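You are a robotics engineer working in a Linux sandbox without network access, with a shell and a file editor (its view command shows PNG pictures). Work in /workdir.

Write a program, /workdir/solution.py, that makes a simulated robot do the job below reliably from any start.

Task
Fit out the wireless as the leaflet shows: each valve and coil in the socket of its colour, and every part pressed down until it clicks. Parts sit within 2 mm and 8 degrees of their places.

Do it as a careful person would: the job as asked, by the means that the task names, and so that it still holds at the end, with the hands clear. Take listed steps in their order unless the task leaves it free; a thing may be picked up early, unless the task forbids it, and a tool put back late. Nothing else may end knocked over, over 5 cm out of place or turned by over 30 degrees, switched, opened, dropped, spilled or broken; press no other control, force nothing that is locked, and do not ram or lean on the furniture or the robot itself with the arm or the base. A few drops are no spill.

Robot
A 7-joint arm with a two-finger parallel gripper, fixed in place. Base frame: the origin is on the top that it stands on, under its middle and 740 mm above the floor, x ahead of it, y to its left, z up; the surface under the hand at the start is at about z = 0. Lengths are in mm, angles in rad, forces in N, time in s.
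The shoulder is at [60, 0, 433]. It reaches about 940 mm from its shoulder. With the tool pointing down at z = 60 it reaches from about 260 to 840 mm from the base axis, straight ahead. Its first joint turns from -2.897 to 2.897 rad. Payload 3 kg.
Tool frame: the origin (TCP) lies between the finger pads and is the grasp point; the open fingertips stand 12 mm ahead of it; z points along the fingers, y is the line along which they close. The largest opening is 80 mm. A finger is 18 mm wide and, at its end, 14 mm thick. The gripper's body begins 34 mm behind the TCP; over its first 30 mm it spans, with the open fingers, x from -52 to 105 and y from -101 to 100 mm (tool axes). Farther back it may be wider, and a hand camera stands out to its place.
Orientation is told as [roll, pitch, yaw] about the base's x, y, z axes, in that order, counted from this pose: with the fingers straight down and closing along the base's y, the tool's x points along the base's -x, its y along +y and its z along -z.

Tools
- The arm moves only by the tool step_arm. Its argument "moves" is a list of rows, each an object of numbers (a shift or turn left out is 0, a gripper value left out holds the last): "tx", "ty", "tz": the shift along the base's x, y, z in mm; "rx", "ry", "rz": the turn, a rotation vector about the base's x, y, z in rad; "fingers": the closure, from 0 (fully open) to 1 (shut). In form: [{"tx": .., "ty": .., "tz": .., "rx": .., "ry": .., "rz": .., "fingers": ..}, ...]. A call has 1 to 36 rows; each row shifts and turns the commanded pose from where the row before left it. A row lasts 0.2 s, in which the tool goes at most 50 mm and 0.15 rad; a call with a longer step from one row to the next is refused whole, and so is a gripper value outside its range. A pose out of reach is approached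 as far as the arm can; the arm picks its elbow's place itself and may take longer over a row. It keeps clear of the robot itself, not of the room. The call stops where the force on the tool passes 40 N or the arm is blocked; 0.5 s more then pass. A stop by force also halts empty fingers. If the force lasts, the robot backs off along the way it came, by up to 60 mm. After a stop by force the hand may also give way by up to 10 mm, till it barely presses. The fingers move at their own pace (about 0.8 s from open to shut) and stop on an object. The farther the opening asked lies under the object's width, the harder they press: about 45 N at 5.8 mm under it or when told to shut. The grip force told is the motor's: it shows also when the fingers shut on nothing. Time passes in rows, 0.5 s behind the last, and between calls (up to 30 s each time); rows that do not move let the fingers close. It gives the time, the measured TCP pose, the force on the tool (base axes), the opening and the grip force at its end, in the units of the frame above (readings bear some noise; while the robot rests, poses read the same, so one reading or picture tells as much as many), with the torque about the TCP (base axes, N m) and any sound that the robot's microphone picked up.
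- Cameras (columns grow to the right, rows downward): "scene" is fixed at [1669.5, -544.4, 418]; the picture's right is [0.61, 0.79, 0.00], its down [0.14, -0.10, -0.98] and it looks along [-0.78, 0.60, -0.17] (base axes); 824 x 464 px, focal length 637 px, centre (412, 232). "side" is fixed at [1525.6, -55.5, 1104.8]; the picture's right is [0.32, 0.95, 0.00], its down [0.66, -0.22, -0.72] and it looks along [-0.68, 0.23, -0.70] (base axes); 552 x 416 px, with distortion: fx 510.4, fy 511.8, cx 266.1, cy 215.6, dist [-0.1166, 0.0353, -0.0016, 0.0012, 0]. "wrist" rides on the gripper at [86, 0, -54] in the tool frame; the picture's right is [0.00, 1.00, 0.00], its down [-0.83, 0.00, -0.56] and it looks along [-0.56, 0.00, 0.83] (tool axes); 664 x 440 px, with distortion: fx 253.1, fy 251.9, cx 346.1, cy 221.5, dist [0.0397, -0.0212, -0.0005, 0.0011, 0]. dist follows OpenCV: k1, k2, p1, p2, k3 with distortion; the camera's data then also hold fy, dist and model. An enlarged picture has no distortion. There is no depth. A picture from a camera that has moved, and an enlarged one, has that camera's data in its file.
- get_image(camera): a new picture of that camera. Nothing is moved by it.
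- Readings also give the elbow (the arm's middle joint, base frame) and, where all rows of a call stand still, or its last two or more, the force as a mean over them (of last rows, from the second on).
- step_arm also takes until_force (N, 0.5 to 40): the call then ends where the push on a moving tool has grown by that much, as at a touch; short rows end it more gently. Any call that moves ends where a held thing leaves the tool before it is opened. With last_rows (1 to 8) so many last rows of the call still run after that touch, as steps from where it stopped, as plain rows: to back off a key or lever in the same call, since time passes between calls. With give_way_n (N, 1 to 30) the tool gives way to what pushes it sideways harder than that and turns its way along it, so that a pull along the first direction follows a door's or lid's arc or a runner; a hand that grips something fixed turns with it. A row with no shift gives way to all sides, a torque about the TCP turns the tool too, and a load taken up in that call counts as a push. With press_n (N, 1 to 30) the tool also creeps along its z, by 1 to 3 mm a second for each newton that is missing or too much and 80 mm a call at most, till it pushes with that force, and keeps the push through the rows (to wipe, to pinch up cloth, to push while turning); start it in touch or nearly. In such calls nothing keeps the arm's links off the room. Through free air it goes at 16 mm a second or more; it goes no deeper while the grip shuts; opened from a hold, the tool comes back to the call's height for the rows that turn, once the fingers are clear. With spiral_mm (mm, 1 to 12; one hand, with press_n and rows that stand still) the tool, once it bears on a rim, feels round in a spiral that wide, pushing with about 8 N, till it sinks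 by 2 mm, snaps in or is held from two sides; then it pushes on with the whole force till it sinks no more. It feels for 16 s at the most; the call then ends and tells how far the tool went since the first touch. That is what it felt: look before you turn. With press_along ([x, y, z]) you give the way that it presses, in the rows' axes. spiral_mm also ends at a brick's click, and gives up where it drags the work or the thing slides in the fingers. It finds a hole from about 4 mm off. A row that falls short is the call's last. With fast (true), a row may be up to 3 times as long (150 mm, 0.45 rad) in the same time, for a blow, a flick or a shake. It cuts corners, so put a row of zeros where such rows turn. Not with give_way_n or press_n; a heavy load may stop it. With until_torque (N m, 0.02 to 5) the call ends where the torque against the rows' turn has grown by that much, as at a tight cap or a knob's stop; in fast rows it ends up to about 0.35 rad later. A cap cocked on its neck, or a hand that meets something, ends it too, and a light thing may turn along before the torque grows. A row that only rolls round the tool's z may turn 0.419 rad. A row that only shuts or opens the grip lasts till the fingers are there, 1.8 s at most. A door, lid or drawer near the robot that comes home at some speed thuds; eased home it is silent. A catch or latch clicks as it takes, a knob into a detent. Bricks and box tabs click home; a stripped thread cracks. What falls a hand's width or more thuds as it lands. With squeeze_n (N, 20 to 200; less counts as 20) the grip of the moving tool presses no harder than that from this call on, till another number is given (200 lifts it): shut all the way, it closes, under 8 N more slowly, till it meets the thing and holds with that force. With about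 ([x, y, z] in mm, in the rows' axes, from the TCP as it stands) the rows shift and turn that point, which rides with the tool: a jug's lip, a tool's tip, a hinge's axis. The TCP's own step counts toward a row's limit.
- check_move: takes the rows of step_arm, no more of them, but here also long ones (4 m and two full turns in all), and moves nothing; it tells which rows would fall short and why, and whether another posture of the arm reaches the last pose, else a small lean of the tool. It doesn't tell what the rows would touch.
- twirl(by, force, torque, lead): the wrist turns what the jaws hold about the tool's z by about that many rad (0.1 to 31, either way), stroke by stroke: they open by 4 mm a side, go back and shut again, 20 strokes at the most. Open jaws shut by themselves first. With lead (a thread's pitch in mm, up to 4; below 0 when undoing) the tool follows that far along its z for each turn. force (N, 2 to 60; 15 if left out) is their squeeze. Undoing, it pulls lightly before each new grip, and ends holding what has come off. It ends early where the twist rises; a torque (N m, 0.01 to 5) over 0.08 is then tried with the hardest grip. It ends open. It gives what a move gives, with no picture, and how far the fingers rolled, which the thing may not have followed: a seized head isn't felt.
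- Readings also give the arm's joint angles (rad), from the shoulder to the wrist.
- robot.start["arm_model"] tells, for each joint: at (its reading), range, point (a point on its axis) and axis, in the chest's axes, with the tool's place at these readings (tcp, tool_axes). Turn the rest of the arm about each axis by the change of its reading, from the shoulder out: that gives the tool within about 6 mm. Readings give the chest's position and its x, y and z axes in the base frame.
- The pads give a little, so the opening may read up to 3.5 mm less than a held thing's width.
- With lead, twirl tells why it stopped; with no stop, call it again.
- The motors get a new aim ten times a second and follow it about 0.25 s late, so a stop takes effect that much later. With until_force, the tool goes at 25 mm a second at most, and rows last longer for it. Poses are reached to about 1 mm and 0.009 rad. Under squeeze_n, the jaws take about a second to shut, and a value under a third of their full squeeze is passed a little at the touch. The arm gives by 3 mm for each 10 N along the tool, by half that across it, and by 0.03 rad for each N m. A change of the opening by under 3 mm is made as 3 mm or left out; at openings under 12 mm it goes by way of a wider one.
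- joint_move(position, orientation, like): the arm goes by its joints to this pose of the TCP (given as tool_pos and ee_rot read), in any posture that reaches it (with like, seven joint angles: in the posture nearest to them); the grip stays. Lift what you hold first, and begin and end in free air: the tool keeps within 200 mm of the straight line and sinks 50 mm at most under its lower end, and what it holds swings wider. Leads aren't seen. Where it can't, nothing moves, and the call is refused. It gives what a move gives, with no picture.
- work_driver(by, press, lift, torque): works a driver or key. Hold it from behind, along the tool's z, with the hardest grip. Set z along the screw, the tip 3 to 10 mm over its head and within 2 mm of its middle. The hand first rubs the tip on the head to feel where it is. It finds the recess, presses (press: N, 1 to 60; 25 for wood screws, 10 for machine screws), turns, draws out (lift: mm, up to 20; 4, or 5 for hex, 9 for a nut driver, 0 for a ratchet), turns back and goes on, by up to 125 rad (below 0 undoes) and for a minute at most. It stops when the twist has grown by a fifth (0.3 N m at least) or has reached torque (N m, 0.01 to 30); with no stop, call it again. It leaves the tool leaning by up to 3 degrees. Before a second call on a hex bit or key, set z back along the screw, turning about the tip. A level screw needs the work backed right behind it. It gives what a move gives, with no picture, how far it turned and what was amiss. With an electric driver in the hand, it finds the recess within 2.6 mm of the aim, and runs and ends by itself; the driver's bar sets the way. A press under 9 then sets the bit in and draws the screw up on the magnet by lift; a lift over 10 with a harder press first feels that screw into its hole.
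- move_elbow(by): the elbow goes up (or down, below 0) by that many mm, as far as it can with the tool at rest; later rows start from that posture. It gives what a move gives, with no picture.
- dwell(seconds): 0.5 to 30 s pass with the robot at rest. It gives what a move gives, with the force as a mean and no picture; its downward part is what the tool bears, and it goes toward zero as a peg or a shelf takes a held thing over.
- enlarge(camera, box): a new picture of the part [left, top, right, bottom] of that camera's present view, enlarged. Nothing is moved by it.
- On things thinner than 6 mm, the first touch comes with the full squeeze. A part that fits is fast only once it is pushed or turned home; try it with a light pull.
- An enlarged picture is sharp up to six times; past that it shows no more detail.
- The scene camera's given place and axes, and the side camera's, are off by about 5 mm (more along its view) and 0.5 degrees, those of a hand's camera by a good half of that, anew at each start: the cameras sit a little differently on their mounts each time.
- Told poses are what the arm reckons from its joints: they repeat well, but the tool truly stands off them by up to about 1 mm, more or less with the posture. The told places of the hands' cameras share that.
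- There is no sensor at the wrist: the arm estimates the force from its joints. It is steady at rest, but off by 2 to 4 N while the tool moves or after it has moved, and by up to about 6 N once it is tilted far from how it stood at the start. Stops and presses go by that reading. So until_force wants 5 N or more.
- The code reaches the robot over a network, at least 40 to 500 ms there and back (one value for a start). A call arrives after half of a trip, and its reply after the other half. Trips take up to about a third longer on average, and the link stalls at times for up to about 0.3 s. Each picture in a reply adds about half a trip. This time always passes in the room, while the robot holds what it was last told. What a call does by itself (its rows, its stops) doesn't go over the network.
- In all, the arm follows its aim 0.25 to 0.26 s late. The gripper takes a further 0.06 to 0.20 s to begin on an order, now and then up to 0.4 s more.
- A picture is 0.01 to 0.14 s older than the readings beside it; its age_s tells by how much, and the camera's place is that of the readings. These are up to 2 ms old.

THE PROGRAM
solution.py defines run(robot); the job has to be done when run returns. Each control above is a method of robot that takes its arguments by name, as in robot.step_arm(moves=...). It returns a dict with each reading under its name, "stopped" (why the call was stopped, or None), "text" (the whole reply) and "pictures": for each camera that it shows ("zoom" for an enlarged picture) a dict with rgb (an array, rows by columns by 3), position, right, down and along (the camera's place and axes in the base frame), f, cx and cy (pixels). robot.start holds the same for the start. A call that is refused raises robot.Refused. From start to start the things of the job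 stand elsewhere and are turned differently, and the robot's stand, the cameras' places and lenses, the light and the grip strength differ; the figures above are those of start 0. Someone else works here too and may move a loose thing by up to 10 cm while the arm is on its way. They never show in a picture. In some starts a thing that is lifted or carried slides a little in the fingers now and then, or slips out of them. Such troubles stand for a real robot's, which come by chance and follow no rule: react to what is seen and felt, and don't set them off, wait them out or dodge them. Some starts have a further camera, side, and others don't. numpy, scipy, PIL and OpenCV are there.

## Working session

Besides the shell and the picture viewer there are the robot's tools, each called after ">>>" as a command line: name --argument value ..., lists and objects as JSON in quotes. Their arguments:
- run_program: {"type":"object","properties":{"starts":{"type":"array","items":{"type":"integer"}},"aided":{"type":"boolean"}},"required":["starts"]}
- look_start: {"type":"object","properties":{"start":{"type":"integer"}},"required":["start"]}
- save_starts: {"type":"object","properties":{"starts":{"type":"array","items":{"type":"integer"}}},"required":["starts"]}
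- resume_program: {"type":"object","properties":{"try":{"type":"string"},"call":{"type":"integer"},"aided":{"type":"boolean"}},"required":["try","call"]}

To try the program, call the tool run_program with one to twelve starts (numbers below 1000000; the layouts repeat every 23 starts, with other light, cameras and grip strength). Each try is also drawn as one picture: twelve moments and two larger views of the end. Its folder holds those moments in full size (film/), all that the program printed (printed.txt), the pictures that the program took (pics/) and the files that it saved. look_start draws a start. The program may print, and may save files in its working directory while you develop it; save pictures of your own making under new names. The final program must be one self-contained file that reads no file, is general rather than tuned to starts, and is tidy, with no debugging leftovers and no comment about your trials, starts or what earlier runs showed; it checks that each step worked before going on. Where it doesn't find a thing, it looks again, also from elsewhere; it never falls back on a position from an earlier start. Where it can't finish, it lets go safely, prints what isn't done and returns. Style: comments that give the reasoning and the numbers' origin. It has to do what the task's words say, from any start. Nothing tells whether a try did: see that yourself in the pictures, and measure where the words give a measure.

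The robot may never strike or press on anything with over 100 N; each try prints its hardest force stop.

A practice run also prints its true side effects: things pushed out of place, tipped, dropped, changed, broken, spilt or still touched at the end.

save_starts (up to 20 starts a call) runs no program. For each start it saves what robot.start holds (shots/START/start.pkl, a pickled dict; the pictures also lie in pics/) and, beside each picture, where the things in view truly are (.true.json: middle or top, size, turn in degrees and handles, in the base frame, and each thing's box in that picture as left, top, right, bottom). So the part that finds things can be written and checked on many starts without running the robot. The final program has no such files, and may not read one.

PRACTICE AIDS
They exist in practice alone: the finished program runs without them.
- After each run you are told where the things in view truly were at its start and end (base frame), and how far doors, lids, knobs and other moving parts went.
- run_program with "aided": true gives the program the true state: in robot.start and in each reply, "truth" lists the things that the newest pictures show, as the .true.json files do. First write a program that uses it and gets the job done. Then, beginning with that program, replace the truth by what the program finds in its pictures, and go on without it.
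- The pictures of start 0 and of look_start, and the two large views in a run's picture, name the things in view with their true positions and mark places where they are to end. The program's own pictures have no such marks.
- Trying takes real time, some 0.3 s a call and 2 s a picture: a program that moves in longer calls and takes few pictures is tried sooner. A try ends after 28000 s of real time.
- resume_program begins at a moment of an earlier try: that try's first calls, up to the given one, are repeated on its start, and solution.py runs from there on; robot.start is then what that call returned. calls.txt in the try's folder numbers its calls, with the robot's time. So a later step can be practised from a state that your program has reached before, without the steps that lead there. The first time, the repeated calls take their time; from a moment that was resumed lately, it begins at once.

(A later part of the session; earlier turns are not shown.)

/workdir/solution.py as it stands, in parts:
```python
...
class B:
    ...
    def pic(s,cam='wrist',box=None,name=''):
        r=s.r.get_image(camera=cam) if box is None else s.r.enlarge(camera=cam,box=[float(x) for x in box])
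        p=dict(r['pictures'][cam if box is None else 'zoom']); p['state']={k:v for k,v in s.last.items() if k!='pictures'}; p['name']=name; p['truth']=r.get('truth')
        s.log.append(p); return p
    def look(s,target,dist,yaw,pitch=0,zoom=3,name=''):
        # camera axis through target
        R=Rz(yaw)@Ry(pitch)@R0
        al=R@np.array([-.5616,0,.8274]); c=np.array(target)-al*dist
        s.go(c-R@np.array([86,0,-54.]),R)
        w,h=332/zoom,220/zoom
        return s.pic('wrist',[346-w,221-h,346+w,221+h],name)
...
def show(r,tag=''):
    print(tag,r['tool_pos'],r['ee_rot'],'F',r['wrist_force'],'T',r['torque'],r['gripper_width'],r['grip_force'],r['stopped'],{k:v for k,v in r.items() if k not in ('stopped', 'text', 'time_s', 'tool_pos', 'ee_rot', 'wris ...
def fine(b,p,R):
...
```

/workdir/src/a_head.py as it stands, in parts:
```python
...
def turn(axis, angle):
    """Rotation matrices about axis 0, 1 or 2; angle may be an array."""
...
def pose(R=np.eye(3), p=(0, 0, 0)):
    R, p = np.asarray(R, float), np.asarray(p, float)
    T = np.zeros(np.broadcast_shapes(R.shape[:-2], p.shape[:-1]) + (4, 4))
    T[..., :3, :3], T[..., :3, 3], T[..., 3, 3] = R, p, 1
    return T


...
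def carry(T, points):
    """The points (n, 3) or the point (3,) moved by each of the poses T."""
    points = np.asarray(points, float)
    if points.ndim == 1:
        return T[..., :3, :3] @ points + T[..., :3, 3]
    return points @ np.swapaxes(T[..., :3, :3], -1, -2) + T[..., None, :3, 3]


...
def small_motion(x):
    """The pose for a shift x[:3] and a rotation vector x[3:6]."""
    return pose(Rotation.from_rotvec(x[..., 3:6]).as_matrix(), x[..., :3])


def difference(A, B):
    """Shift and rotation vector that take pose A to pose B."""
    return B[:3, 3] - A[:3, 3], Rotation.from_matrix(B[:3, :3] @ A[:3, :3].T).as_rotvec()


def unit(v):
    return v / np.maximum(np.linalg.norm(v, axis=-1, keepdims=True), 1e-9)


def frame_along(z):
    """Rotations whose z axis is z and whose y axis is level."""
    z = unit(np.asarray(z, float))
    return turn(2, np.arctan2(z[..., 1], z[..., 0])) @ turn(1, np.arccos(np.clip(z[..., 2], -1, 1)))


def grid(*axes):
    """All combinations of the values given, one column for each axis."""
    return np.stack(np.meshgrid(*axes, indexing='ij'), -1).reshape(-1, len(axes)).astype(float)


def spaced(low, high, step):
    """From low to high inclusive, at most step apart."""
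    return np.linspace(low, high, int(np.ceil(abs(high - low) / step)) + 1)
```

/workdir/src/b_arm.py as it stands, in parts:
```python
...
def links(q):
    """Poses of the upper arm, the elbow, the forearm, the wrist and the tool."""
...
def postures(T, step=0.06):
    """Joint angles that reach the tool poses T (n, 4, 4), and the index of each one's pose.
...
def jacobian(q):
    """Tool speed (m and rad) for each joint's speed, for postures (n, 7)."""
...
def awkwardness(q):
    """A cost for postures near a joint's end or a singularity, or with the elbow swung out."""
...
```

View /workdir/pics/a.png

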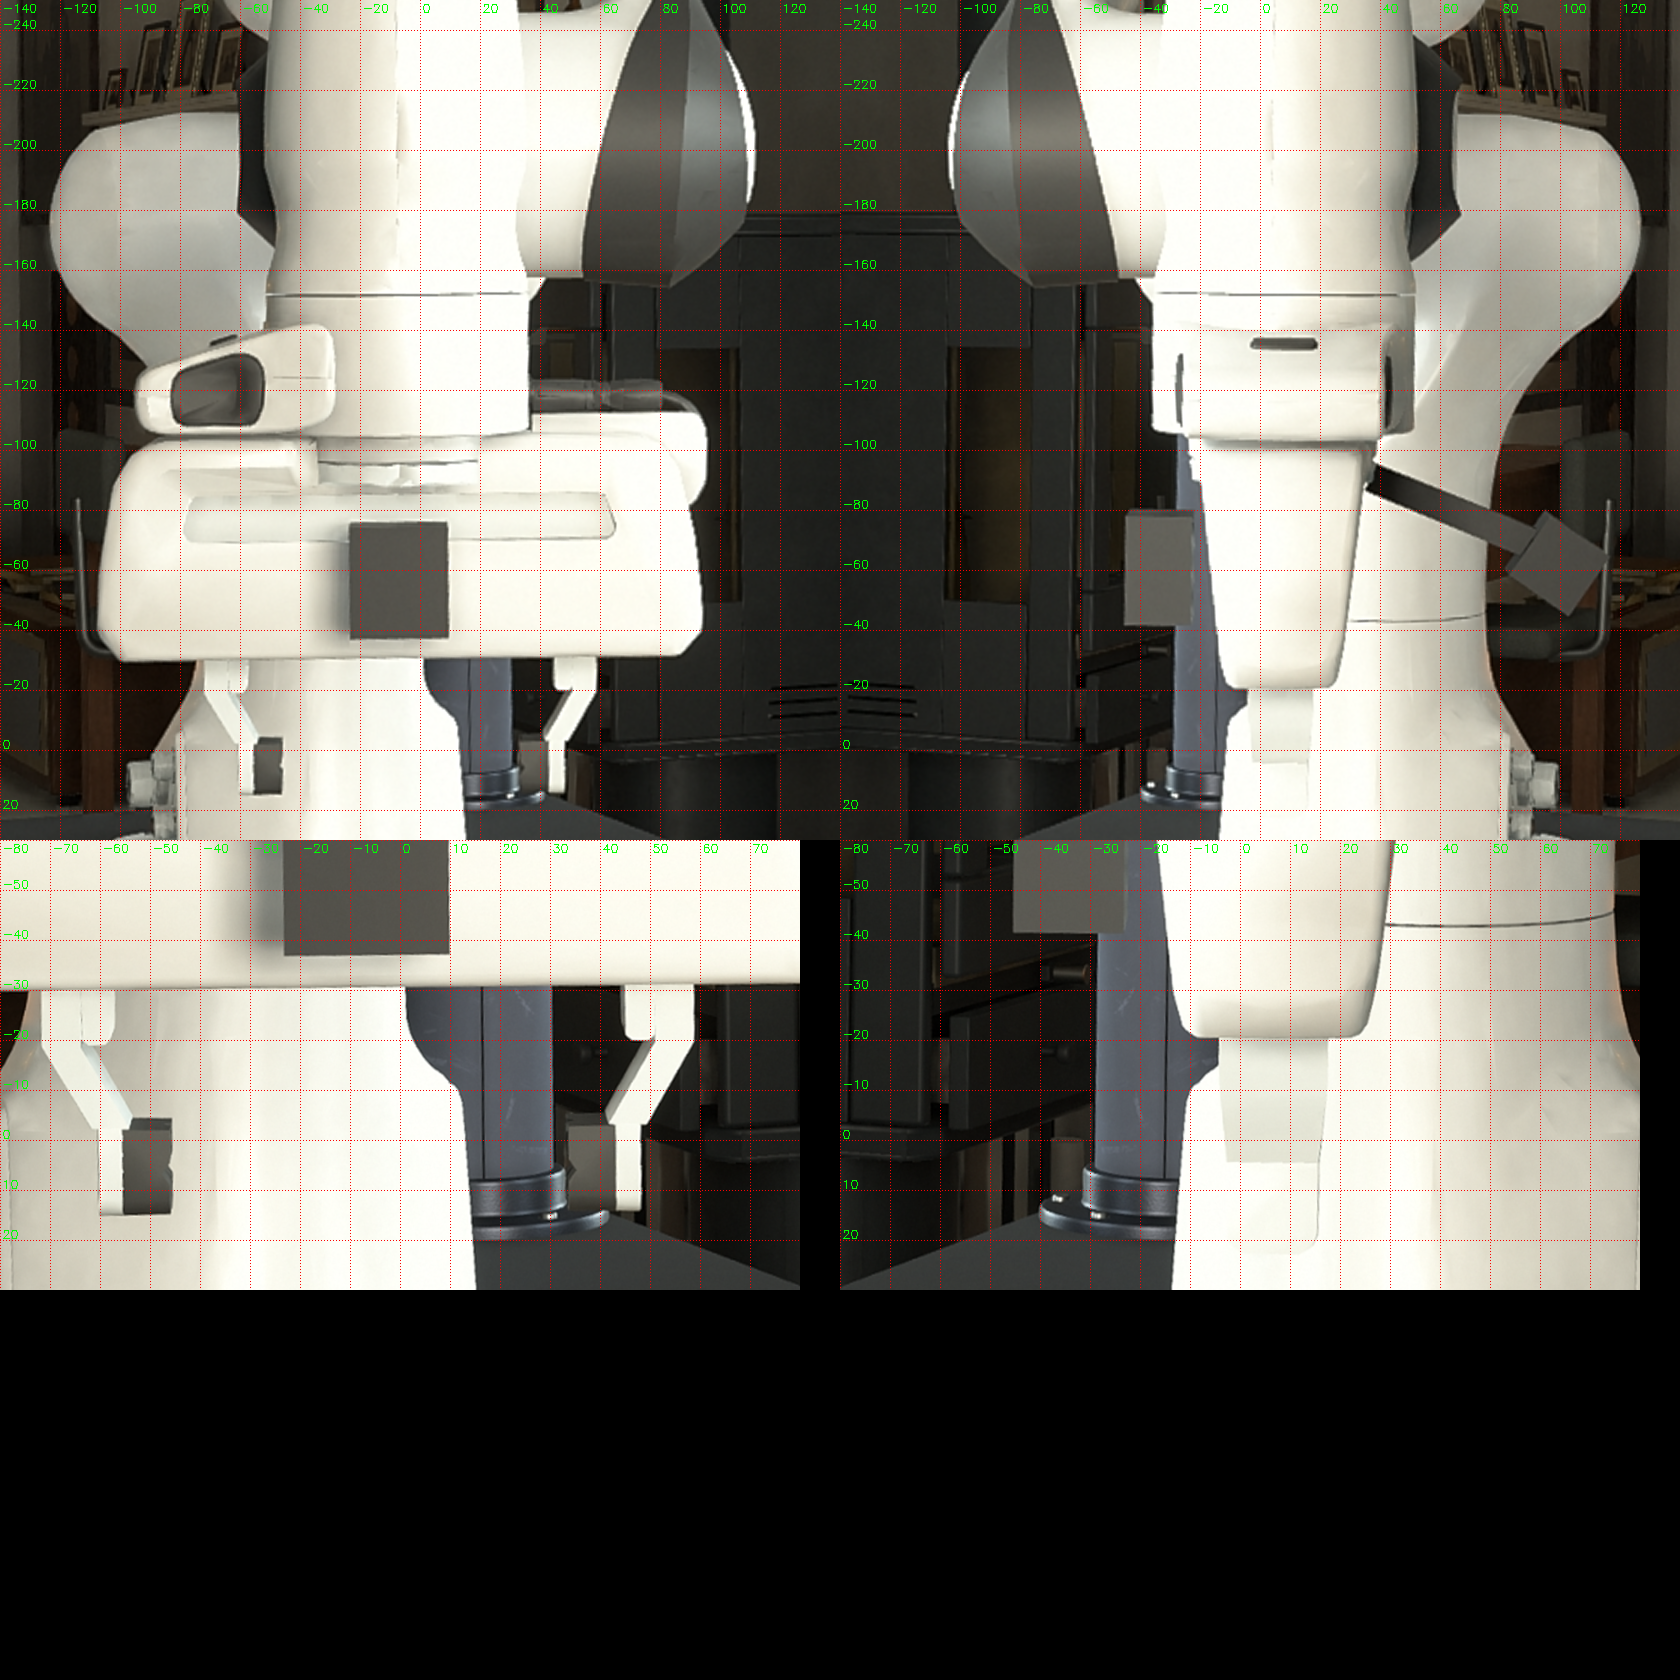

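```bash
cd /workdir; cat > src/c_shapes.py <<'E'

# --------------------------------------------------------------------------
# Shapes.  All sizes were read off enlarged, calibrated wrist pictures.
# --------------------------------------------------------------------------

def box_distance(points, low, high):
    d = np.maximum(np.asarray(low) - points, points - np.asarray(high))
    return np.linalg.norm(np.maximum(d, 0), axis=-1) + np.minimum(d.max(-1), 0)


def post_distance(points, x, y, radius, top):
    side, above = np.hypot(points[..., 0] - x, points[..., 1] - y) - radius, points[..., 2] - top
    return np.hypot(np.maximum(side, 0), np.maximum(above, 0)) + np.minimum(np.maximum(side, above), 0)


def box_faces(low, high, step):
    """Points on a box's faces, with their normals."""
    points, normals = [], []
    for axis, (sign, end) in itertools.product(range(3), ((-1, low), (1, high))):
        face = grid(*[[end[k]] if k == axis else spaced(low[k], high[k], step) for k in range(3)])
        points.append(face)
        normals.append(np.tile(sign * np.eye(3)[axis], (len(face), 1)))
    return np.concatenate(points), np.concatenate(normals)


def box_points(low, high, step):
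    return np.unique(box_faces(low, high, step)[0], axis=0)


def ring(radius, z, count):
    a = np.arange(count) * 2 * np.pi / count
    return np.stack([radius * np.cos(a), radius * np.sin(a), np.full(count, float(z))], 1)


PIN_LENGTH, PIN_RADIUS = 11.0, 2.0
FOUR_PINS, TWO_PINS, NO_PINS = ring(8, 0, 4), ring(9.5, 0, 2), np.zeros((0, 3))


class Shape:
    """A turned body with pins and bars; z runs up its axis from the face that it seats on.

    profile lists (z, radius, colour of the stretch that follows), from the axis at the
    bottom round to the axis at the top.  grips lists the heights where the pads may take it.
    """

    def __init__(self, profile, pins=NO_PINS, bars=(), grips=()):
        self.profile, self.pins, self.bars, self.grips = profile, pins, bars, grips
        self.z, self.r = np.array([p[:2] for p in profile], float).T
        self.top = max([self.z.max()] + [high[2] for _, high in bars])
        self.bottom = -PIN_LENGTH if len(pins) else 0.0
        self.middle = np.array([0, 0, (self.top + self.bottom) / 2])
        self.points, self.normals, self.colours = self.surface(4.0)
        tips = [pins + [0, 0, z] for z in (-PIN_LENGTH, -PIN_LENGTH / 2)]
        self.hull = np.concatenate([self.surface(7.0)[0]] + tips + ([wire_points(7.0)] if bars else []))
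        self.reach = np.linalg.norm(self.hull - self.middle, axis=1).max()
        # Distances from the turned body, tabulated over (z, radius) in cells of 0.25 mm.
        solid = np.zeros((640, 240), np.uint8)
        outline = np.stack([self.r, self.z + 32], 1)
        cv2.fillPoly(solid, [np.round(outline * 4).astype(np.int32)], 1)
        self.table = (ndimage.distance_transform_edt(1 - solid) - ndimage.distance_transform_edt(solid)
                      + np.where(solid, 1.0, 0.0)) / 4

    def surface(self, step):
        """Points about step apart on the body and the bars, with normals and colour names."""
        points, normals, colours = [], [], []
        for (z0, r0, colour), (z1, r1, _) in zip(self.profile, self.profile[1:]):
            length = np.hypot(z1 - z0, r1 - r0)
            rows = max(1, round(length / step))
            for t in (np.arange(rows) + 0.5) / rows if step < 5 else np.arange(rows) / rows:
                r = r0 + t * (r1 - r0)
                count = max(1, round(2 * np.pi * r / step * (min(1, length / step) if step < 5 else 1)))
                points.append(ring(r, z0 + t * (z1 - z0), count))
                normals.append(ring((z1 - z0) / length, (r0 - r1) / length, count))
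                colours += [colour] * count
        for low, high in self.bars:
            inset = 2 * (step < 5)
            p, n = box_faces(np.add(low, inset), np.subtract(high, inset), step)
            points.append(p + inset * n)
            normals.append(n)
            colours += ['beech'] * len(p)
        return np.concatenate(points), np.concatenate(normals), np.array(colours)

    def distance(self, points, pins=True, wires=True):
        """Signed distance from points, given in the shape's frame."""
        z, r = (points[..., 2] + 32) * 4, np.hypot(points[..., 0], points[..., 1]) * 4
        i, j = np.clip(z, 0, 639), np.minimum(r, 239)
        d = self.table[(i + 0.5).astype(int), (j + 0.5).astype(int)]
        beyond = np.hypot(z - i, r - j) / 4
        d = np.where(beyond > 0, np.hypot(d, beyond), d)
        for pin in self.pins if pins else ():
            along = points[..., 2] - np.clip(points[..., 2], PIN_RADIUS - PIN_LENGTH, 0)
            d = np.minimum(d, np.sqrt((points[..., 0] - pin[0]) ** 2 + (points[..., 1] - pin[1]) ** 2 + along ** 2)
                           - PIN_RADIUS)
        for low, high in self.bars:
            d = np.minimum(d, box_distance(points, low, high))
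        if self.bars and wires:
            half = WIRES[0] / np.sqrt(2) + 1
            d = np.minimum(d, box_distance((points - [0, 0, CROSS]) @ turn(1, 45 * DEG),
                                           (-half, -1, -half), (half, 1, half)))
        return d

    def width(self, height):
        """How wide the shape is between pads that are centred at this height."""
        near = np.abs(self.hull[:, 2] - height) < 7
        return 2 * np.abs(self.hull[near, 1]).max()


# The aerial's bars cross at this height; three square turns of wire have these half diagonals.
CROSS, WIRES = 90.0, (40.0, 33.0, 26.0)


def wire_points(step):
    t = spaced(0, 1, step / (WIRES[0] * np.sqrt(2)))
    return np.concatenate([np.stack([sx * WIRES[0] * t, 0 * t, CROSS + sz * WIRES[0] * (1 - t)], 1)
                           for sx in (-1, 1) for sz in (-1, 1)])


def valve(colour, radius, top):
    return Shape([(0, 0, 'brown'), (0, 16, 'brown'), (20, 16, 'brown'), (20, 15, colour), (32, radius, colour),
                  (top - 25, radius, colour), (top - 15, 11.8, 'black'), (top - 5, 11.5, 'black'),
                  (top - 1, 7, 'black'), (top, 0, None)], FOUR_PINS, grips=[10] + list(spaced(36, top - 27, 4)))


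def coil(colour, top):
    return Shape([(0, 0, 'brown'), (0, 16, 'brown'), (20, 16, 'brown'), (20, 19, 'brown'), (24, 19, 'brown'),
                  (24, 18, colour), (top - 4, 18, 'brown'), (top - 4, 19, 'brown'), (top, 19, 'brown'), (top, 0, None)],
                 TWO_PINS, grips=spaced(34, top - 14, 4))


SHAPES = {
    'grey valve': valve('grey', 16, 68),
    'gold valve': valve('gold', 19, 82),
    'red valve': valve('red', 19, 82),
    'green coil': coil('green', 58),
    'blue coil': coil('blue', 70),
    'can': Shape([(90, 0, 'inside'), (90, 23, 'inside'), (0, 23, 'metal'), (0, 25.5, 'metal'), (90, 25.5, 'metal'),
                  (93, 23.5, 'metal'), (93, 0, None)], grips=spaced(40, 80, 8)),
    'aerial': Shape([(0, 0, 'brown'), (0, 16, 'brown'), (20, 16, 'brown'), (20, 0, None)], TWO_PINS,
                    bars=[((-4, -4, 20), (4, 4, 135)), ((-45, -4, CROSS - 4), (45, 4, CROSS + 4))],
                    grips=(10, 33, 37, 112, 124)),
    'knob': Shape([(0, 0, 'cream'), (0, 27, 'cream'), (3, 27, 'cream'), (3, 13.5, 'brown'), (24, 13.5, 'brown'),
                   (27, 11.5, 'brown'), (27, 0, None)], grips=(19, 22)),
}

# The leaflet's steps 2 to 7; the parts of one step may go in either order.
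STEPS = (('grey valve',), ('can',), ('gold valve', 'red valve'), ('aerial',), ('green coil', 'blue coil'), ('knob',))

# The work board's frame: origin on the table under the board's middle, x along the rack,
# y from the rack to the case.  The case's frame has the same axes, under the case's middle.
BOARD_TOP, RACK_TOP, PANEL_TOP, SOCKET_TOP, SPINDLE_TOP = 10.0, 24.0, 68.0, 80.0, 82.0
CASE_ON_BOARD = pose(p=(0, 65, 0))
CASE_BOX = ((-140, -80, BOARD_TOP), (140, 80, PANEL_TOP))
BOARD_BOX = ((-310, -165, 0), (310, 165, BOARD_TOP))
RACK_BOXES = (((-190, -127.5, 0), (190, -82.5, RACK_TOP)), ((220, -42.5, 0), (270, 2.5, RACK_TOP)))
RACK_HOLES = [(x, -105) for x in (-160, -80, 0, 80, 160)] + [(245, -20)]
LEAFLET_BOX = ((160, 168, 0), (580, 362, 266))
LEAFLET_LEAN = 20 * DEG
# Each socket's place on the case, its radius and its colour.
SOCKETS = {'grey valve': (-98, 38, 22, 'grey'), 'gold valve': (-28, 38, 20, 'gold'), 'red valve': (38, 38, 20, 'red'),
           'aerial': (105, 38, 20, 'cream'), 'green coil': (-98, -40, 20, 'green'), 'blue coil': (-28, -40, 20, 'blue')}
SPINDLE = (70, -40)
SEATS = {name: (x, y, SOCKET_TOP) for name, (x, y, _, _) in SOCKETS.items()}
SEATS.update({'can': (-98, 38, PANEL_TOP), 'knob': SPINDLE + (PANEL_TOP,)})
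# The robot's stand, in the base frame.
STAND_BOX = ((-195, -142, 68), (150, 214, 101))


def finger_points(opening):
    """Points on both fingers in the tool frame: the pad, the slanting shank and the root."""
    tip = box_points((-9, 0, -6), (9, 14, 12), 4.7)
    tip[:, 2] -= np.where((tip[:, 2] > 11) & (np.abs(tip[:, 0]) > 8), 2.5, 0)
    shank = box_points((-10, 8, -22), (10, 15, -6), 6)
    shank[:, 1] += (-6 - shank[:, 2]) * 0.65
    one = np.concatenate([tip, shank, box_points((-10.5, 12, -34), (10.5, 26, -22), 7)]) + [0, opening / 2, 0]
    return np.concatenate([one, one * [1, -1, 1]])


def hand_points(step):
    """Points on the gripper's body, the camera on its stalk, the block opposite and the flange."""
    body = box_points((-1, -102, -102), (1, 102, -34), np.minimum(step, 11) * 1.0)
    body = np.concatenate([body[np.abs(body[:, 0]) > 0.5], grid((-0.5, 0, 0.5), spaced(-102, 102, step), [-34]),
                           grid((-0.5, 0, 0.5), (-102, 102), spaced(-102, -34, step))])
    body[:, 0] *= np.interp(-body[:, 2], (34, 42, 80), (18, 22, 31))
    camera = box_points((-13, -13, -13), (13, 13, 13), step) @ turn(1, -34 * DEG).T + [92.5, 0, -64]
    stalk = box_points((0, -5, -5), (56, 5, 5), step) @ turn(1, -22 * DEG).T + [30, 0, -93]
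    flange = [ring(45, z, int(290 / step)) for z in spaced(-155, -106, 2 * step)]
    return np.concatenate([body, camera, stalk, box_points((-52, -17, -84), (-30, 17, -44), step),
                           box_points((-38, -90, -142), (38, -44, -106), 2 * step),
                           box_points((-12, 44, -127), (12, 103, -102), 2 * step)] + flange)


HAND_FINE, HAND_COARSE = hand_points(8), hand_points(24)

# Balls that cover the arm: (index into links(), centre in that link's frame, radius).
ARM_BALLS = ([(3, (-88, 0, z), 52) for z in (40, 0, -35)] + [(3, (-40, 0, 0), 55), (3, (0, -12, 0), 58)]
             + [(2, (0, 72, 0), 60), (2, (0, 70, -60), 52), (2, (0, 55, -125), 50), (2, (0, 20, -190), 66),
                (2, (0, 0, -260), 66), (1, (-50, -20, 70), 75), (1, (0, 40, 0), 72), (1, (0, -40, 0), 72)])


class World:
    """What stands where: the board, the case and the parts."""

    def __init__(self, board, case, parts=()):
        self.board, self.case, self.parts = board, case, dict(parts)

    def without(self, *names):
        return World(self.board, self.case, {n: T for n, T in self.parts.items() if n not in names})

    def with_part(self, name, T):
        return World(self.board, self.case, {**self.parts, name: T})

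    def seat(self, name):
        return self.case @ pose(p=SEATS[name])

    def floor_distance(self, points):
        """Distance from the table and the board."""
        return np.minimum(points[..., 2], box_distance(carry(inv(self.board), points), *BOARD_BOX))

    def distance(self, points, floor=True, within=40.0):
        """Distance of points (..., 3) from the nearest thing; exact only up to `within`."""
        flat = points.reshape(-1, 3)
        d = np.full(len(flat), within)
        on_board, on_case = carry(inv(self.board), flat), carry(inv(self.case), flat)

        def add(local, low, high, measure):
            near = np.flatnonzero(local[:, 2] < high[2] + within)
            for k in (1, 0):
                c = local[near, k]
                near = near[(c > low[k] - within) & (c < high[k] + within)]
            if len(near):
                d[near] = np.minimum(d[near], measure(local[near]))

        def add_box(local, box):
            add(local, *box, lambda p: box_distance(p, *box))

        if floor:
            np.minimum(d, flat[:, 2], out=d)
            add_box(on_board, BOARD_BOX)
        for box in RACK_BOXES:
            add_box(on_board, box)
        add_box(on_case, CASE_BOX)
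        add_box(flat, STAND_BOX)
        for x, y, r, top in [s[:3] + (SOCKET_TOP,) for s in SOCKETS.values()] + [SPINDLE + (3, SPINDLE_TOP)]:
            add(on_case, (x - r, y - r), (x + r, y + r, top), lambda p: post_distance(p, x, y, r, top))
        for x, y, r, top in ((0, 30, 135, 70), (50, 0, 110, 520), (-140, 165, 55, 2000)):  # foot, column, pole
            add(flat, (x - r, y - r), (x + r, y + r, top), lambda p: post_distance(p, x, y, r, top))
        add(on_board, *LEAFLET_BOX, lambda p: np.maximum(
            box_distance(p, *LEAFLET_BOX),
            (LEAFLET_BOX[0][1] - p[:, 1]) * np.cos(LEAFLET_LEAN) + p[:, 2] * np.sin(LEAFLET_LEAN)))
        for name, T in self.parts.items():
            shape, middle = SHAPES[name], carry(T, SHAPES[name].middle)
            add(flat, middle - shape.reach, middle + shape.reach, lambda p: shape.distance(carry(inv(T), p)))
        return d.reshape(points.shape[:-1])

    def gap(self, T, points, **options):
        """The least distance of the points from anything, for each of the poses T."""
        return self.distance(carry(T, points), **options).min(-1)

    def arm_gap(self, q, held=NO_PINS):
        """The least distance of the arm from anything, and of the hand from the arm, for postures (n, 7)."""
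        frames = links(q)
        centres = np.stack([carry(frames[k], c) for k, c, _ in ARM_BALLS], 1)
        radii = np.array([r for _, _, r in ARM_BALLS])
        gap = (self.distance(centres, within=120.0) - radii).min(1)
        hand = carry(frames[-1], np.concatenate([HAND_COARSE[HAND_COARSE[:, 2] > -103][::2], held]))
        own = np.linalg.norm(hand[:, :, None] - centres[:, None, 7:10], axis=-1) - radii[7:10]
        return np.minimum(gap, own.min((1, 2)) + 10)

E
cat > src/d_motion.py <<'E'

# --------------------------------------------------------------------------
# Moving
# --------------------------------------------------------------------------

class Setback(Exception):
    """A step didn't work; the job goes on from a fresh look."""


class Dropped(Setback):
    """The part has left the fingers."""


FULL_OPENING = 80.0
ARM_MARGIN = 12.0


class Arm:
    """The robot's calls, with the commanded pose and what the hand holds kept track of."""

    def __init__(self, robot):
        self.robot = robot
        self.sounds = []
        self.held = None          # the name of the part in the fingers
        self.in_hand = None       # its pose in the tool frame
        self.grip_width = None
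        self.note(robot.start)
        self.aim = self.tool

    def note(self, reply):
        self.reply = reply
        self.tool = pose(Rotation.from_euler('xyz', reply['ee_rot']).as_matrix() @ FINGERS_DOWN, reply['tool_pos'])
        self.q = np.array(reply['joint angles'], float)
        self.force = np.array(reply['wrist_force'], float)
        self.opening = reply['gripper_width']
        if reply.get('heard'):
            self.sounds.append(str(reply['heard']))

    def check_hold(self):
        """The fingers are told to shut, so they close further as soon as the part has gone."""
        if self.held and self.opening < min(0.6 * self.grip_width, self.grip_width - 3):
            name, self.held = self.held, None
            raise Dropped(f'the {name} left the fingers')

    def line(self, T, step=30.0, **options):
        """Go straight to T at step mm a row; tell whether the call was stopped on the way."""
        shift, twist = difference(self.aim, T)
        count = int(max(1, np.ceil(np.linalg.norm(shift) / step), np.ceil(np.linalg.norm(twist) / 0.1)))
        count = min(count, 36)
        row = dict(zip(('tx', 'ty', 'tz', 'rx', 'ry', 'rz'), (np.r_[shift, twist] / count).tolist()))
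        start = self.aim
        self.note(self.robot.step_arm(moves=[row] * count, **options))
        stopped = bool(self.reply['stopped'])
        self.aim = T
        if stopped:
            # A touch leaves the commanded pose on the line, as far along as the tool got.
            part = (self.tool[:3, 3] - start[:3, 3]) @ shift / max(shift @ shift, 1e-9)
            self.aim = pose(Rotation.from_rotvec(np.clip(part, 0, 1) * twist).as_matrix() @ start[:3, :3],
                            start[:3, 3] + part * shift)
        if np.linalg.norm(self.aim[:3, 3] - self.tool[:3, 3]) > 4 and np.linalg.norm(self.force) < 6:
            self.aim, stopped = self.tool, True      # the rows fell short
        self.check_hold()
        return stopped

    def fingers(self, opening, **options):
        self.note(self.robot.step_arm(moves=[{'fingers': float(np.clip(1 - opening / FULL_OPENING, 0, 1))}], **options))

    def moving_points(self, body=HAND_COARSE):
        """The hand with what it holds, in the tool frame."""
        load = [carry(self.in_hand, SHAPES[self.held].hull)] if self.held else []
        return np.concatenate([body, finger_points(self.opening)[::3]] + load)

    def route(self, world, goal):
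        """Postures that lead to the goal clear of everything, or None.

        The joints go evenly from here to there, corrected so that the tool keeps to a low arch:
        what it carries stays over the table and has not far to fall.
        """
        points = self.moving_points()
        load = carry(self.in_hand, SHAPES[self.held].hull[::8]) if self.held else NO_PINS

        def gaps(q):
            return np.minimum(world.gap(links(q)[-1], points), world.arm_gap(q, load))

        def arch(a, b, lift):
            t = np.linspace(0, 1, int(np.abs(b - a).max() / 0.7) + 2 + (lift > 0) * 2)[:, None]
            q = a + t * (b - a)
            ends = links(np.stack([a, b]))[-1][:, :3, 3]
            want = ends[0] + t * (ends[1] - ends[0]) + lift * np.sqrt(np.sin(np.pi * t).clip(0)) * UP
            # Go round the robot's own column rather than past it.
            out = want[:, :2] - SHOULDER[:2]
            least = min(380, np.linalg.norm(ends[:, :2] - SHOULDER[:2], axis=1).min())
            want[:, :2] = SHOULDER[:2] + unit(out) * np.maximum(np.linalg.norm(out, axis=1, keepdims=True), least)
            for _ in range(15):
                J = jacobian(q)[:, :3] * np.sqrt(np.clip(np.minimum(q - JOINT_LOW, JOINT_HIGH - q), 0, 0.5))[:, None]
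                error = (want - links(q)[-1][:, :3, 3]) / 1000
                move = (np.swapaxes(J, 1, 2) @ np.linalg.solve(J @ np.swapaxes(J, 1, 2) + 2e-3 * np.eye(3),
                                                               error[..., None]))[..., 0]
                move *= np.sqrt(np.clip(np.minimum(q - JOINT_LOW, JOINT_HIGH - q), 0, 0.5))
                q[1:-1] = np.clip(q + move.clip(-0.15, 0.15), JOINT_LOW + 0.1, JOINT_HIGH - 0.1)[1:-1]
            return q

        def clear(path):
            fine = np.concatenate([np.linspace(a, b, int(np.abs(b - a).max() / 0.05) + 3)[:-1]
                                   for a, b in zip(path, path[1:])] + [path[-1:]])
            gap = gaps(fine)
            # The ends may be nearer to things than the 20 mm that is kept on the way.
            return (gap > min(20, gap[0] - 1, gap[-1] - 1)).all() and np.abs(np.diff(path, axis=0)).max() < 1.1

        for lift in (0, 50, 110, 180, 260):
            path = arch(self.q, goal, lift)
            if clear(path):
                return path
        draw = np.random.default_rng(0)
        for _ in range(60):
            via = np.clip((self.q + goal) / 2 + draw.normal(0, 0.6, 7), JOINT_LOW + 0.2, JOINT_HIGH - 0.2)
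            if gaps(via[None])[0] > 30:
                path = np.concatenate([arch(self.q, via, 40), arch(via, goal, 40)[1:]])
                if clear(path):
                    return path
        return None

    def travel(self, world, goal):
        """Go through free air to the posture goal."""
        path = self.route(world, goal)
        if path is None:
            raise Setback('no free way for the arm')
        for q in path[1:]:
            T = links(q)[-1]
            try:
                self.note(self.robot.joint_move(
                    position=T[:3, 3].tolist(), like=q.tolist(),
                    orientation=Rotation.from_matrix(T[:3, :3] @ FINGERS_DOWN).as_euler('xyz').tolist()))
            except self.robot.Refused as refusal:
                raise Setback(f'a move was refused ({refusal})') from None
            arrived = np.linalg.norm(T[:3, 3] - self.tool[:3, 3]) < 5
            self.aim = T if arrived else self.tool
            self.check_hold()
            if not arrived:
                raise Setback(f'a move was stopped ({self.reply["stopped"]})')

    def best_posture(self, world, T, costs=0.0, margin=ARM_MARGIN):
        """The index of the handiest of the tool poses T and a posture for it, or None."""
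        q, which = postures(T)
        cost = np.broadcast_to(costs, len(T))[which] + 0.25 * np.linalg.norm(q - self.q, axis=1)
        keep = np.argsort(cost)[:4000]
        q, which, cost = q[keep], which[keep], cost[keep] + awkwardness(q[keep])
        order = np.argsort(cost)[:np.isfinite(cost).sum()]
        for batch in np.array_split(order, len(order) // 100 + 1):
            free = batch[world.arm_gap(q[batch]) > margin] if len(batch) else batch
            if len(free):
                return which[free[0]], q[free[0]]
        return None

E
cat > src/e_camera.py <<'E'

# --------------------------------------------------------------------------
# The wrist camera
# --------------------------------------------------------------------------

def camera_pose(picture):
    axes = np.stack([picture['right'], picture['down'], picture['along']], 1)
    return pose(Rotation.from_matrix(axes).as_matrix(), picture['position'])


def sample(image, uv):
    """The image's values at the pixel positions uv (..., 2)."""
    flat = uv.reshape(-1, 2).astype(np.float32)
    flat = np.concatenate([flat, np.zeros((1024 - len(flat) % 1024, 2), np.float32)]).reshape(-1, 1024, 2)
    values = cv2.remap(image, flat, None, cv2.INTER_LINEAR, borderMode=cv2.BORDER_CONSTANT)
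    return values.reshape((-1,) + image.shape[2:])[:uv.size // 2].reshape(uv.shape[:-1] + image.shape[2:])


class View:
    """An enlarged picture (these have no distortion) with the camera's and the tool's pose."""

    def __init__(self, picture, told_mount, correction, opening):
        self.rgb = np.asarray(picture['rgb'], np.float32)
        self.f, self.centre = picture['f'], np.array([picture['cx'], picture['cy']])
        self.told = camera_pose(picture)
        self.camera = self.told @ correction
        self.tool = self.told @ inv(told_mount)
        self.opening = opening

    @property
    def eye(self):
        return self.camera[:3, 3]

    def project(self, points, camera=None):
        camera = self.camera if camera is None else camera
        local = (points - camera[:3, 3]) @ camera[:3, :3]
        return local[..., :2] / np.maximum(local[..., 2:], 1) * self.f + self.centre

    def rays(self, uv):
        return unit(np.concatenate([(uv - self.centre) / self.f, np.ones(uv.shape[:-1] + (1,))], -1)
                    @ self.camera[:3, :3].T)

    def on_level(self, uv, z):
        rays = self.rays(uv)
        return self.eye + rays * (z - self.eye[2]) / np.minimum(rays[..., 2:], -1e-3)

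    def inside(self, uv, border=0):
        return ((uv >= border) & (uv <= np.array(self.rgb.shape[1::-1]) - 1 - border)).all(-1)


class Camera:
    """Aims the wrist camera and takes its pictures."""

    def __init__(self, arm):
        self.arm = arm
        self.lens = arm.robot.start['pictures']['wrist']
        self.told_mount = inv(arm.tool) @ camera_pose(self.lens)
        self.correction = np.eye(4)

    @property
    def mount(self):
        return self.told_mount @ self.correction

    def shoot(self, points=None):
        """A picture that is enlarged as far as it still shows the points; without points, the whole view."""
        size = np.array(self.lens['rgb'].shape[1::-1], float)
        middle, half = size / 2, size / 2 - 4
        if points is not None:
            local = carry(inv(self.arm.tool @ self.mount), points)
            uv = local[:, :2] / np.maximum(local[:, 2:], 1) * self.lens['f'] + [self.lens['cx'], self.lens['cy']]
            half = half * np.clip((np.ptp(uv, axis=0) / size).max(), 1 / 6, 1)
            middle = np.clip((uv.min(0) + uv.max(0)) / 2, half + 2, size - half - 2)
        reply = self.arm.robot.enlarge(camera='wrist', box=np.r_[middle - half, middle + half].tolist())
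        if reply.get('heard'):
            self.arm.sounds.append(str(reply['heard']))
        return View(reply['pictures']['zoom'], self.told_mount, self.correction, self.arm.opening)

    def aim(self, world, target, directions, distances, costs=0.0, side=None):
        """Bring the camera to face the target from one of the directions; the cheapest is preferred.

        With side given, the picture's long side is laid along it.
        """
        which, distance, roll = grid(range(len(directions)), distances, np.arange(0, 360, 15) * DEG).T
        back = unit(np.asarray(directions, float))[which.astype(int)]
        eyes = pose(frame_along(-back) @ turn(2, roll), target + back * distance[:, None])
        tools = eyes @ inv(self.mount)
        cost = np.broadcast_to(costs, len(directions))[which.astype(int)] + np.abs(distance - distances[0]) / 100
        if side is not None:
            cost = cost + 4 * (1 - np.abs(eyes[:, :3, 0] @ side))
        free = world.gap(tools, self.arm.moving_points()) > 30
        best = self.arm.best_posture(world, tools[free], cost[free], margin=25) if free.any() else None
        if best is None:
            raise Setback('no place to look from')
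        self.arm.travel(world, best[1])


def from_above(azimuth, lean):
    """Unit vectors that lean by so much from the vertical, toward these azimuths."""
    azimuth, lean = np.broadcast_arrays(azimuth, lean)
    return np.stack([np.cos(azimuth) * np.sin(lean), np.sin(azimuth) * np.sin(lean), np.cos(lean)], -1)


def spot_case(view):
    """The case's rough pose from a wide view, or None: four coloured sockets in their pattern on a dark panel."""
    log = np.log(cv2.GaussianBlur(view.rgb, (0, 0), 1) + 8)
    r, g, b = np.moveaxis(log, -1, 0)
    # Thresholds in log ratios, about halfway between each socket's colour and grey (or bare wood, for gold).
    masks = {'red': r - np.maximum(g, b) > 0.45, 'green': g - np.maximum(r, b) > 0.15,
             'blue': b - np.maximum(r, g) > 0.12, 'gold': (g - b > 0.4) & (r - g < 0.5)}
    _, _, stats, centres = cv2.connectedComponentsWithStats((masks['blue'] | masks['green']).astype(np.uint8))
    seeds = view.on_level(centres[1:][stats[1:, 4] > 60], SOCKET_TOP) * [1, 1, 0]
    seeds = seeds[np.linalg.norm(seeds, axis=1) < 1100]
    if not len(seeds):
        return None
    panel = grid(spaced(-125, 125, 12), (-68, 0, 68), [PANEL_TOP])
    discs = {colour: np.concatenate([ring(k, SOCKET_TOP, 10) for k in (13, 17)]) + [x, y, 0]
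             for x, y, _, colour in SOCKETS.values() if colour in masks}

    def scores(T):
        seen = [sample(masks[c].astype(np.float32), view.project(carry(T, p))).mean(-1) for c, p in discs.items()]
        light = np.mean([sample(log.max(-1), view.project(carry(T, p))).mean(-1) for p in discs.values()], 0)
        dark = (sample(log.max(-1), view.project(carry(T, panel))) < light[:, None] - 0.4).mean(-1)
        return np.mean(seen + [dark], 0)

    index, yaw = grid(range(len(seeds)), np.arange(0, 360, 3) * DEG).T
    T = np.concatenate([pose(turn(2, yaw), seeds[index.astype(int)]) @ pose(p=(-SOCKETS[n][0], -SOCKETS[n][1], 0))
                        for n in ('blue coil', 'green coil')])
    x = grid(*[spaced(-8, 8, 2)] * 2, [0], [0], [0], spaced(-4, 4, 1) * DEG)
    T = T[scores(T).argmax()] @ small_motion(x)
    score = scores(T)
    return T[score.argmax()] if score.max() > 0.8 else None


def socket_pixel(view, case, name):
    """Where the middle of a free socket's top is in the picture, from its holes; None if it doesn't show."""
    x, y, radius, _ = SOCKETS[name]
    cell, reach = 0.25, 12
    span = spaced(-radius - 3 - reach, radius + 3 + reach, cell)
    uv = view.project(carry(case, grid(span + x, span + y, [SOCKET_TOP]))).reshape(len(span), len(span), 2)
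    flat = np.log(sample(view.rgb.max(-1), uv) + 15)
    skip = int(reach / cell)
    xy = grid(span[skip:-skip], span[skip:-skip]).reshape(len(span) - 2 * skip, -1, 2)
    holes = np.clip((np.linalg.norm(xy[:, :, None] - SHAPES[name].pins[:, :2], axis=-1).min(-1) - 2.15) / 0.7 + 0.5, 0, 1)
    disc = np.linalg.norm(xy, axis=-1) < radius
    rough = cv2.matchTemplate(flat, (holes * disc).astype(np.float32), cv2.TM_CCOEFF_NORMED)
    inner = int((radius + 3 - 12.5) / cell)
    exact = cv2.matchTemplate(flat[inner:-inner, inner:-inner], holes[inner:-inner, inner:-inner].astype(np.float32),
                              cv2.TM_CCOEFF_NORMED)
    # The disc tells the place to a few mm, since its side shows too; the holes then tell it exactly.
    near = np.linalg.norm(np.indices(rough.shape).T - np.unravel_index(rough.argmax(), rough.shape), axis=-1).T
    i, j = np.unravel_index(np.where(near < 5 / cell, exact, -1)[1:-1, 1:-1].argmax(), np.subtract(exact.shape, 2))
    patch = exact[i:i + 3, j:j + 3]
    if patch[1, 1] < 0.7 or patch[1, 1] < patch.max():
        return None
    fine = [(v[0] - v[2]) / (2 * (v[0] - 2 * v[1] + v[2])) for v in (patch[:, 1], patch[1])]
    return view.project(carry(case, np.r_[(np.array([i, j]) + 1 + fine) * cell - reach + [x, y], SOCKET_TOP]))


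def fit_case(views, case, correction=None):
    """The case's pose from its free sockets, and the camera's mounting error unless that is given.

    Also returns how many sockets were used.
    """
    seen = [(k, np.array(SEATS[name], float), socket_pixel(view, case, name))
            for k, view in enumerate(views) for name in SOCKETS]
    seen = [s for s in seen if s[2] is not None]

    def unpack(x):
        return (case @ pose(turn(2, x[3]), x[:3]), small_motion(x[4:10]) if correction is None else correction)

    def misfit(x):
        T, fix = unpack(x)
        slips = x[10:].reshape(-1, 3)
        pixels = [views[k].project(carry(T, p) + slips[k], views[k].told @ fix) - uv for k, p, uv in seen]
        # Spreads: 0.2 px for a socket, 0.3 mm for the arm's reckoning in each posture, 1 mm for the table's
        # height, and the 3 mm and 0.3 degrees by which the hand's camera is said to be off.
        return np.r_[np.ravel(pixels) / 0.2, x[10:] / 0.3, x[2], x[[0, 1, 3]] / 100, x[4:7] / 3, x[7:10] / (0.3 * DEG)]

    x = least_squares(misfit, np.zeros(10 + 3 * len(views)), loss='soft_l1', f_scale=2, x_scale='jac').x
    good = (np.abs(misfit(x)[:2 * len(seen)]).reshape(-1, 2).max(1) < 6).sum() if seen else 0
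    return unpack(x) + (good,)

E
cat > collect.py <<'E'
import pickle,time
def run(robot):
    t0=time.time()
    arm=Arm(robot); cam=Camera(arm); log={'views':[],'tags':[]}
    def keep(v,tag):
        log['views'].append(dict(v.__dict__,rgb=v.rgb.astype(np.uint8),q=arm.q)); log['tags'].append(tag); return v
    far=pose(p=(5000,0,0)); empty=World(far,far)
    case=None
    a0=np.arctan2(arm.tool[1,3],arm.tool[0,3])
    for az in (a0,a0+0.8,a0-0.8,a0+1.6,a0-1.6):
        T=pose(turn(2,az)@turn(1,20*DEG)@FINGERS_DOWN,[450*np.cos(az),450*np.sin(az),420])
        arm.travel(empty,arm.best_posture(empty,T[None])[1])
        case=spot_case(keep(cam.shoot(),'scan'))
        if case is not None: break
    print('case',case[:3,3],np.arctan2(case[1,0],case[0,0])/DEG)
    world=World(case@inv(CASE_ON_BOARD),case)
    views=[]
    mid=carry(case,(0,0,SOCKET_TOP)); corners=carry(case,grid((-135,140),(-75,75),[SOCKET_TOP]))
    back=np.arctan2(-mid[1],-mid[0])
    for az,lean in ((0,5),(0,40),(90,35),(-90,35)):
        az_,l_=grid(back+(az+np.array([0,-20,20]))*DEG,np.array([lean,lean*.7])*DEG).T
        cam.aim(world,mid,from_above(az_,l_),(270,320),np.arange(6)*.1)
        views.append(keep(cam.shoot(corners),'cal'))
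    case,cam.correction,n=fit_case(views,case)
    print('case',case[:3,3],np.arctan2(case[1,0],case[0,0])/DEG,n,difference(np.eye(4),cam.correction))
    world=World(case@inv(CASE_ON_BOARD),case)
    for x,y in ((-190,-20),(-190,-200),(170,-200),(190,-20)):
        c=carry(world.board,(x,y,20))
        az_,l_=grid(np.arange(0,360,45)*DEG,np.array([3,12,24,36])*DEG).T
        cam.aim(world,c,from_above(az_,l_),(420,380),l_*3,side=case[:3,0])
        keep(cam.shoot(carry(world.board,grid((x-330,x+330),(y-220,y+220),[20]))),'survey')
    r=robot.get_image(camera='scene')
    log.update(case=case,correction=cam.correction,told_mount=cam.told_mount,truth=robot.start.get('truth',[])+r.get('truth',[]),lens={k:v for k,v in cam.lens.items() if k!='rgb'})
    pickle.dump(log,open('log.pkl','wb'))
    print('real',time.time()-t0,'cpu',time.process_time())
E
cat src/[a-e]_*.py collect.py > solution.py; python3 -c "
import time;t=time.time();import solution as s;print(time.time()-t,len(s.HAND_FINE),len(s.HAND_COARSE),len(s.finger_points(40)),{n:(len(x.points),len(x.hull)) for n,x in s.SHAPES.items()})"
```

```text
0.7272922992706299 1259 494 340 {'grey valve': (489, 180), 'gold valve': (608, 226), 'red valve': (608, 226), 'green coil': (569, 233), 'blue coil': (625, 265), 'can': (1950, 680), 'aerial': (657, 535), 'knob': (425, 166)}
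```

>>> run_program --starts '[1,16]' --aided true

```text
start 1: the program ran to its end; ended at 28 s after 24 calls; force stops 0; side effects: none; picture: runs/007_start1/film.png
truly, at the start (base frame, mm): grey radio valve middle [388.0, -330.0, 16.0], turned -99.0 degrees; gold radio valve middle [421.0, -174.0, 29.0], turned 91.0 degrees; red radio valve middle [651.0, -226.0, 29.0], turned -36.0 degrees; green tuning coil middle [329.0, -187.0, 29.0], turned 74.0 degrees; blue tuning coil middle [549.0, -327.0, 23.0], turned -115.0 degrees; frame aerial middle [675.0, -160.0, 86.0], turned 0.0 degrees; screening can middle [260.0, -132.0, 36.0], turned 6.0 degrees; tuning knob middle [236.0, -57.0, 24.0], turned 149.0 degrees; wireless case middle [430.0, -75.0, 46.0], turned 0.0 degrees; beige work board middle [430.0, -140.0, 12.0], turned 0.0 degrees
truly, at the end (base frame, mm): grey radio valve middle [388.0, -330.0, 16.0], turned -99.0 degrees; gold radio valve middle [421.0, -174.0, 29.0], turned 91.0 degrees; red radio valve middle [651.0, -226.0, 29.0], turned -36.0 degrees; green tuning coil middle [329.0, -187.0, 29.0], turned 74.0 degrees; blue tuning coil middle [549.0, -327.0, 23.0], turned -115.0 degrees; frame aerial middle [675.0, -160.0, 86.0], turned 0.0 degrees; screening can middle [260.0, -132.0, 36.0], turned 6.0 degrees; tuning knob middle [236.0, -57.0, 24.0], turned 149.0 degrees; wireless case middle [430.0, -75.0, 46.0], turned 0.0 degrees; beige work board middle [430.0, -140.0, 12.0], turned 0.0 degrees; wireless leaflet middle [800.0, 125.0, 133.0], turned 0.0 degrees
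case [425.71341549 -77.56804739   0.        ] -1.0
case [430.73873652 -74.86495619  -0.48993401] -0.00137098217262998 24 (array([ 0.38968179,  2.55876822, -5.39303941]), array([ 0.00087885, -0.00277305,  0.0039256 ]))
real 28.875669479370117 cpu 3.065710969

start 16: the program ran to its end; ended at 26 s after 23 calls; force stops 0; side effects: none; picture: runs/007_start16/film.png
truly, at the start (base frame, mm): grey radio valve middle [403.0, 315.0, 17.0], turned 142.0 degrees; gold radio valve middle [447.0, 346.0, 22.0], turned 131.0 degrees; red radio valve middle [287.0, 74.0, 29.0], turned 29.0 degrees; green tuning coil middle [351.0, 198.0, 29.0], turned -50.0 degrees; blue tuning coil middle [602.0, 399.0, 29.0], turned 131.0 degrees; frame aerial middle [296.0, -57.0, 20.0], turned 30.0 degrees; screening can middle [717.0, 308.0, 36.0], turned -27.0 degrees; tuning knob middle [749.0, 248.0, 24.0], turned -135.0 degrees; wireless leaflet middle [442.0, -300.0, 133.0], turned -135.0 degrees; wireless case middle [562.0, 103.0, 46.0], turned -135.0 degrees; beige work board middle [516.0, 149.0, 12.0], turned -135.0 degrees
truly, at the end (base frame, mm): grey radio valve middle [403.0, 315.0, 17.0], turned 142.0 degrees; gold radio valve middle [447.0, 346.0, 22.0], turned 131.0 degrees; red radio valve middle [287.0, 74.0, 29.0], turned 29.0 degrees; green tuning coil middle [351.0, 198.0, 29.0], turned -50.0 degrees; blue tuning coil middle [602.0, 399.0, 29.0], turned 131.0 degrees; frame aerial middle [296.0, -57.0, 20.0], turned 30.0 degrees; screening can middle [717.0, 308.0, 36.0], turned -27.0 degrees; tuning knob middle [749.0, 248.0, 24.0], turned -135.0 degrees; wireless case middle [562.0, 103.0, 46.0], turned -135.0 degrees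; wireless leaflet middle [442.0, -300.0, 133.0], turned -135.0 degrees; beige work board middle [516.0, 149.0, 12.0], turned -135.0 degrees
case [562.48637704 103.13476543   0.        ] -135.0
case [5.61432640e+02 1.03094584e+02 1.02666730e-01] -134.95336257307912 24 (array([ 3.0055715 , -0.24466693, -0.55874552]), array([ 0.00425421, -0.00167977,  0.0027441 ]))
real 27.21201777458191 cpu 2.818010777
```

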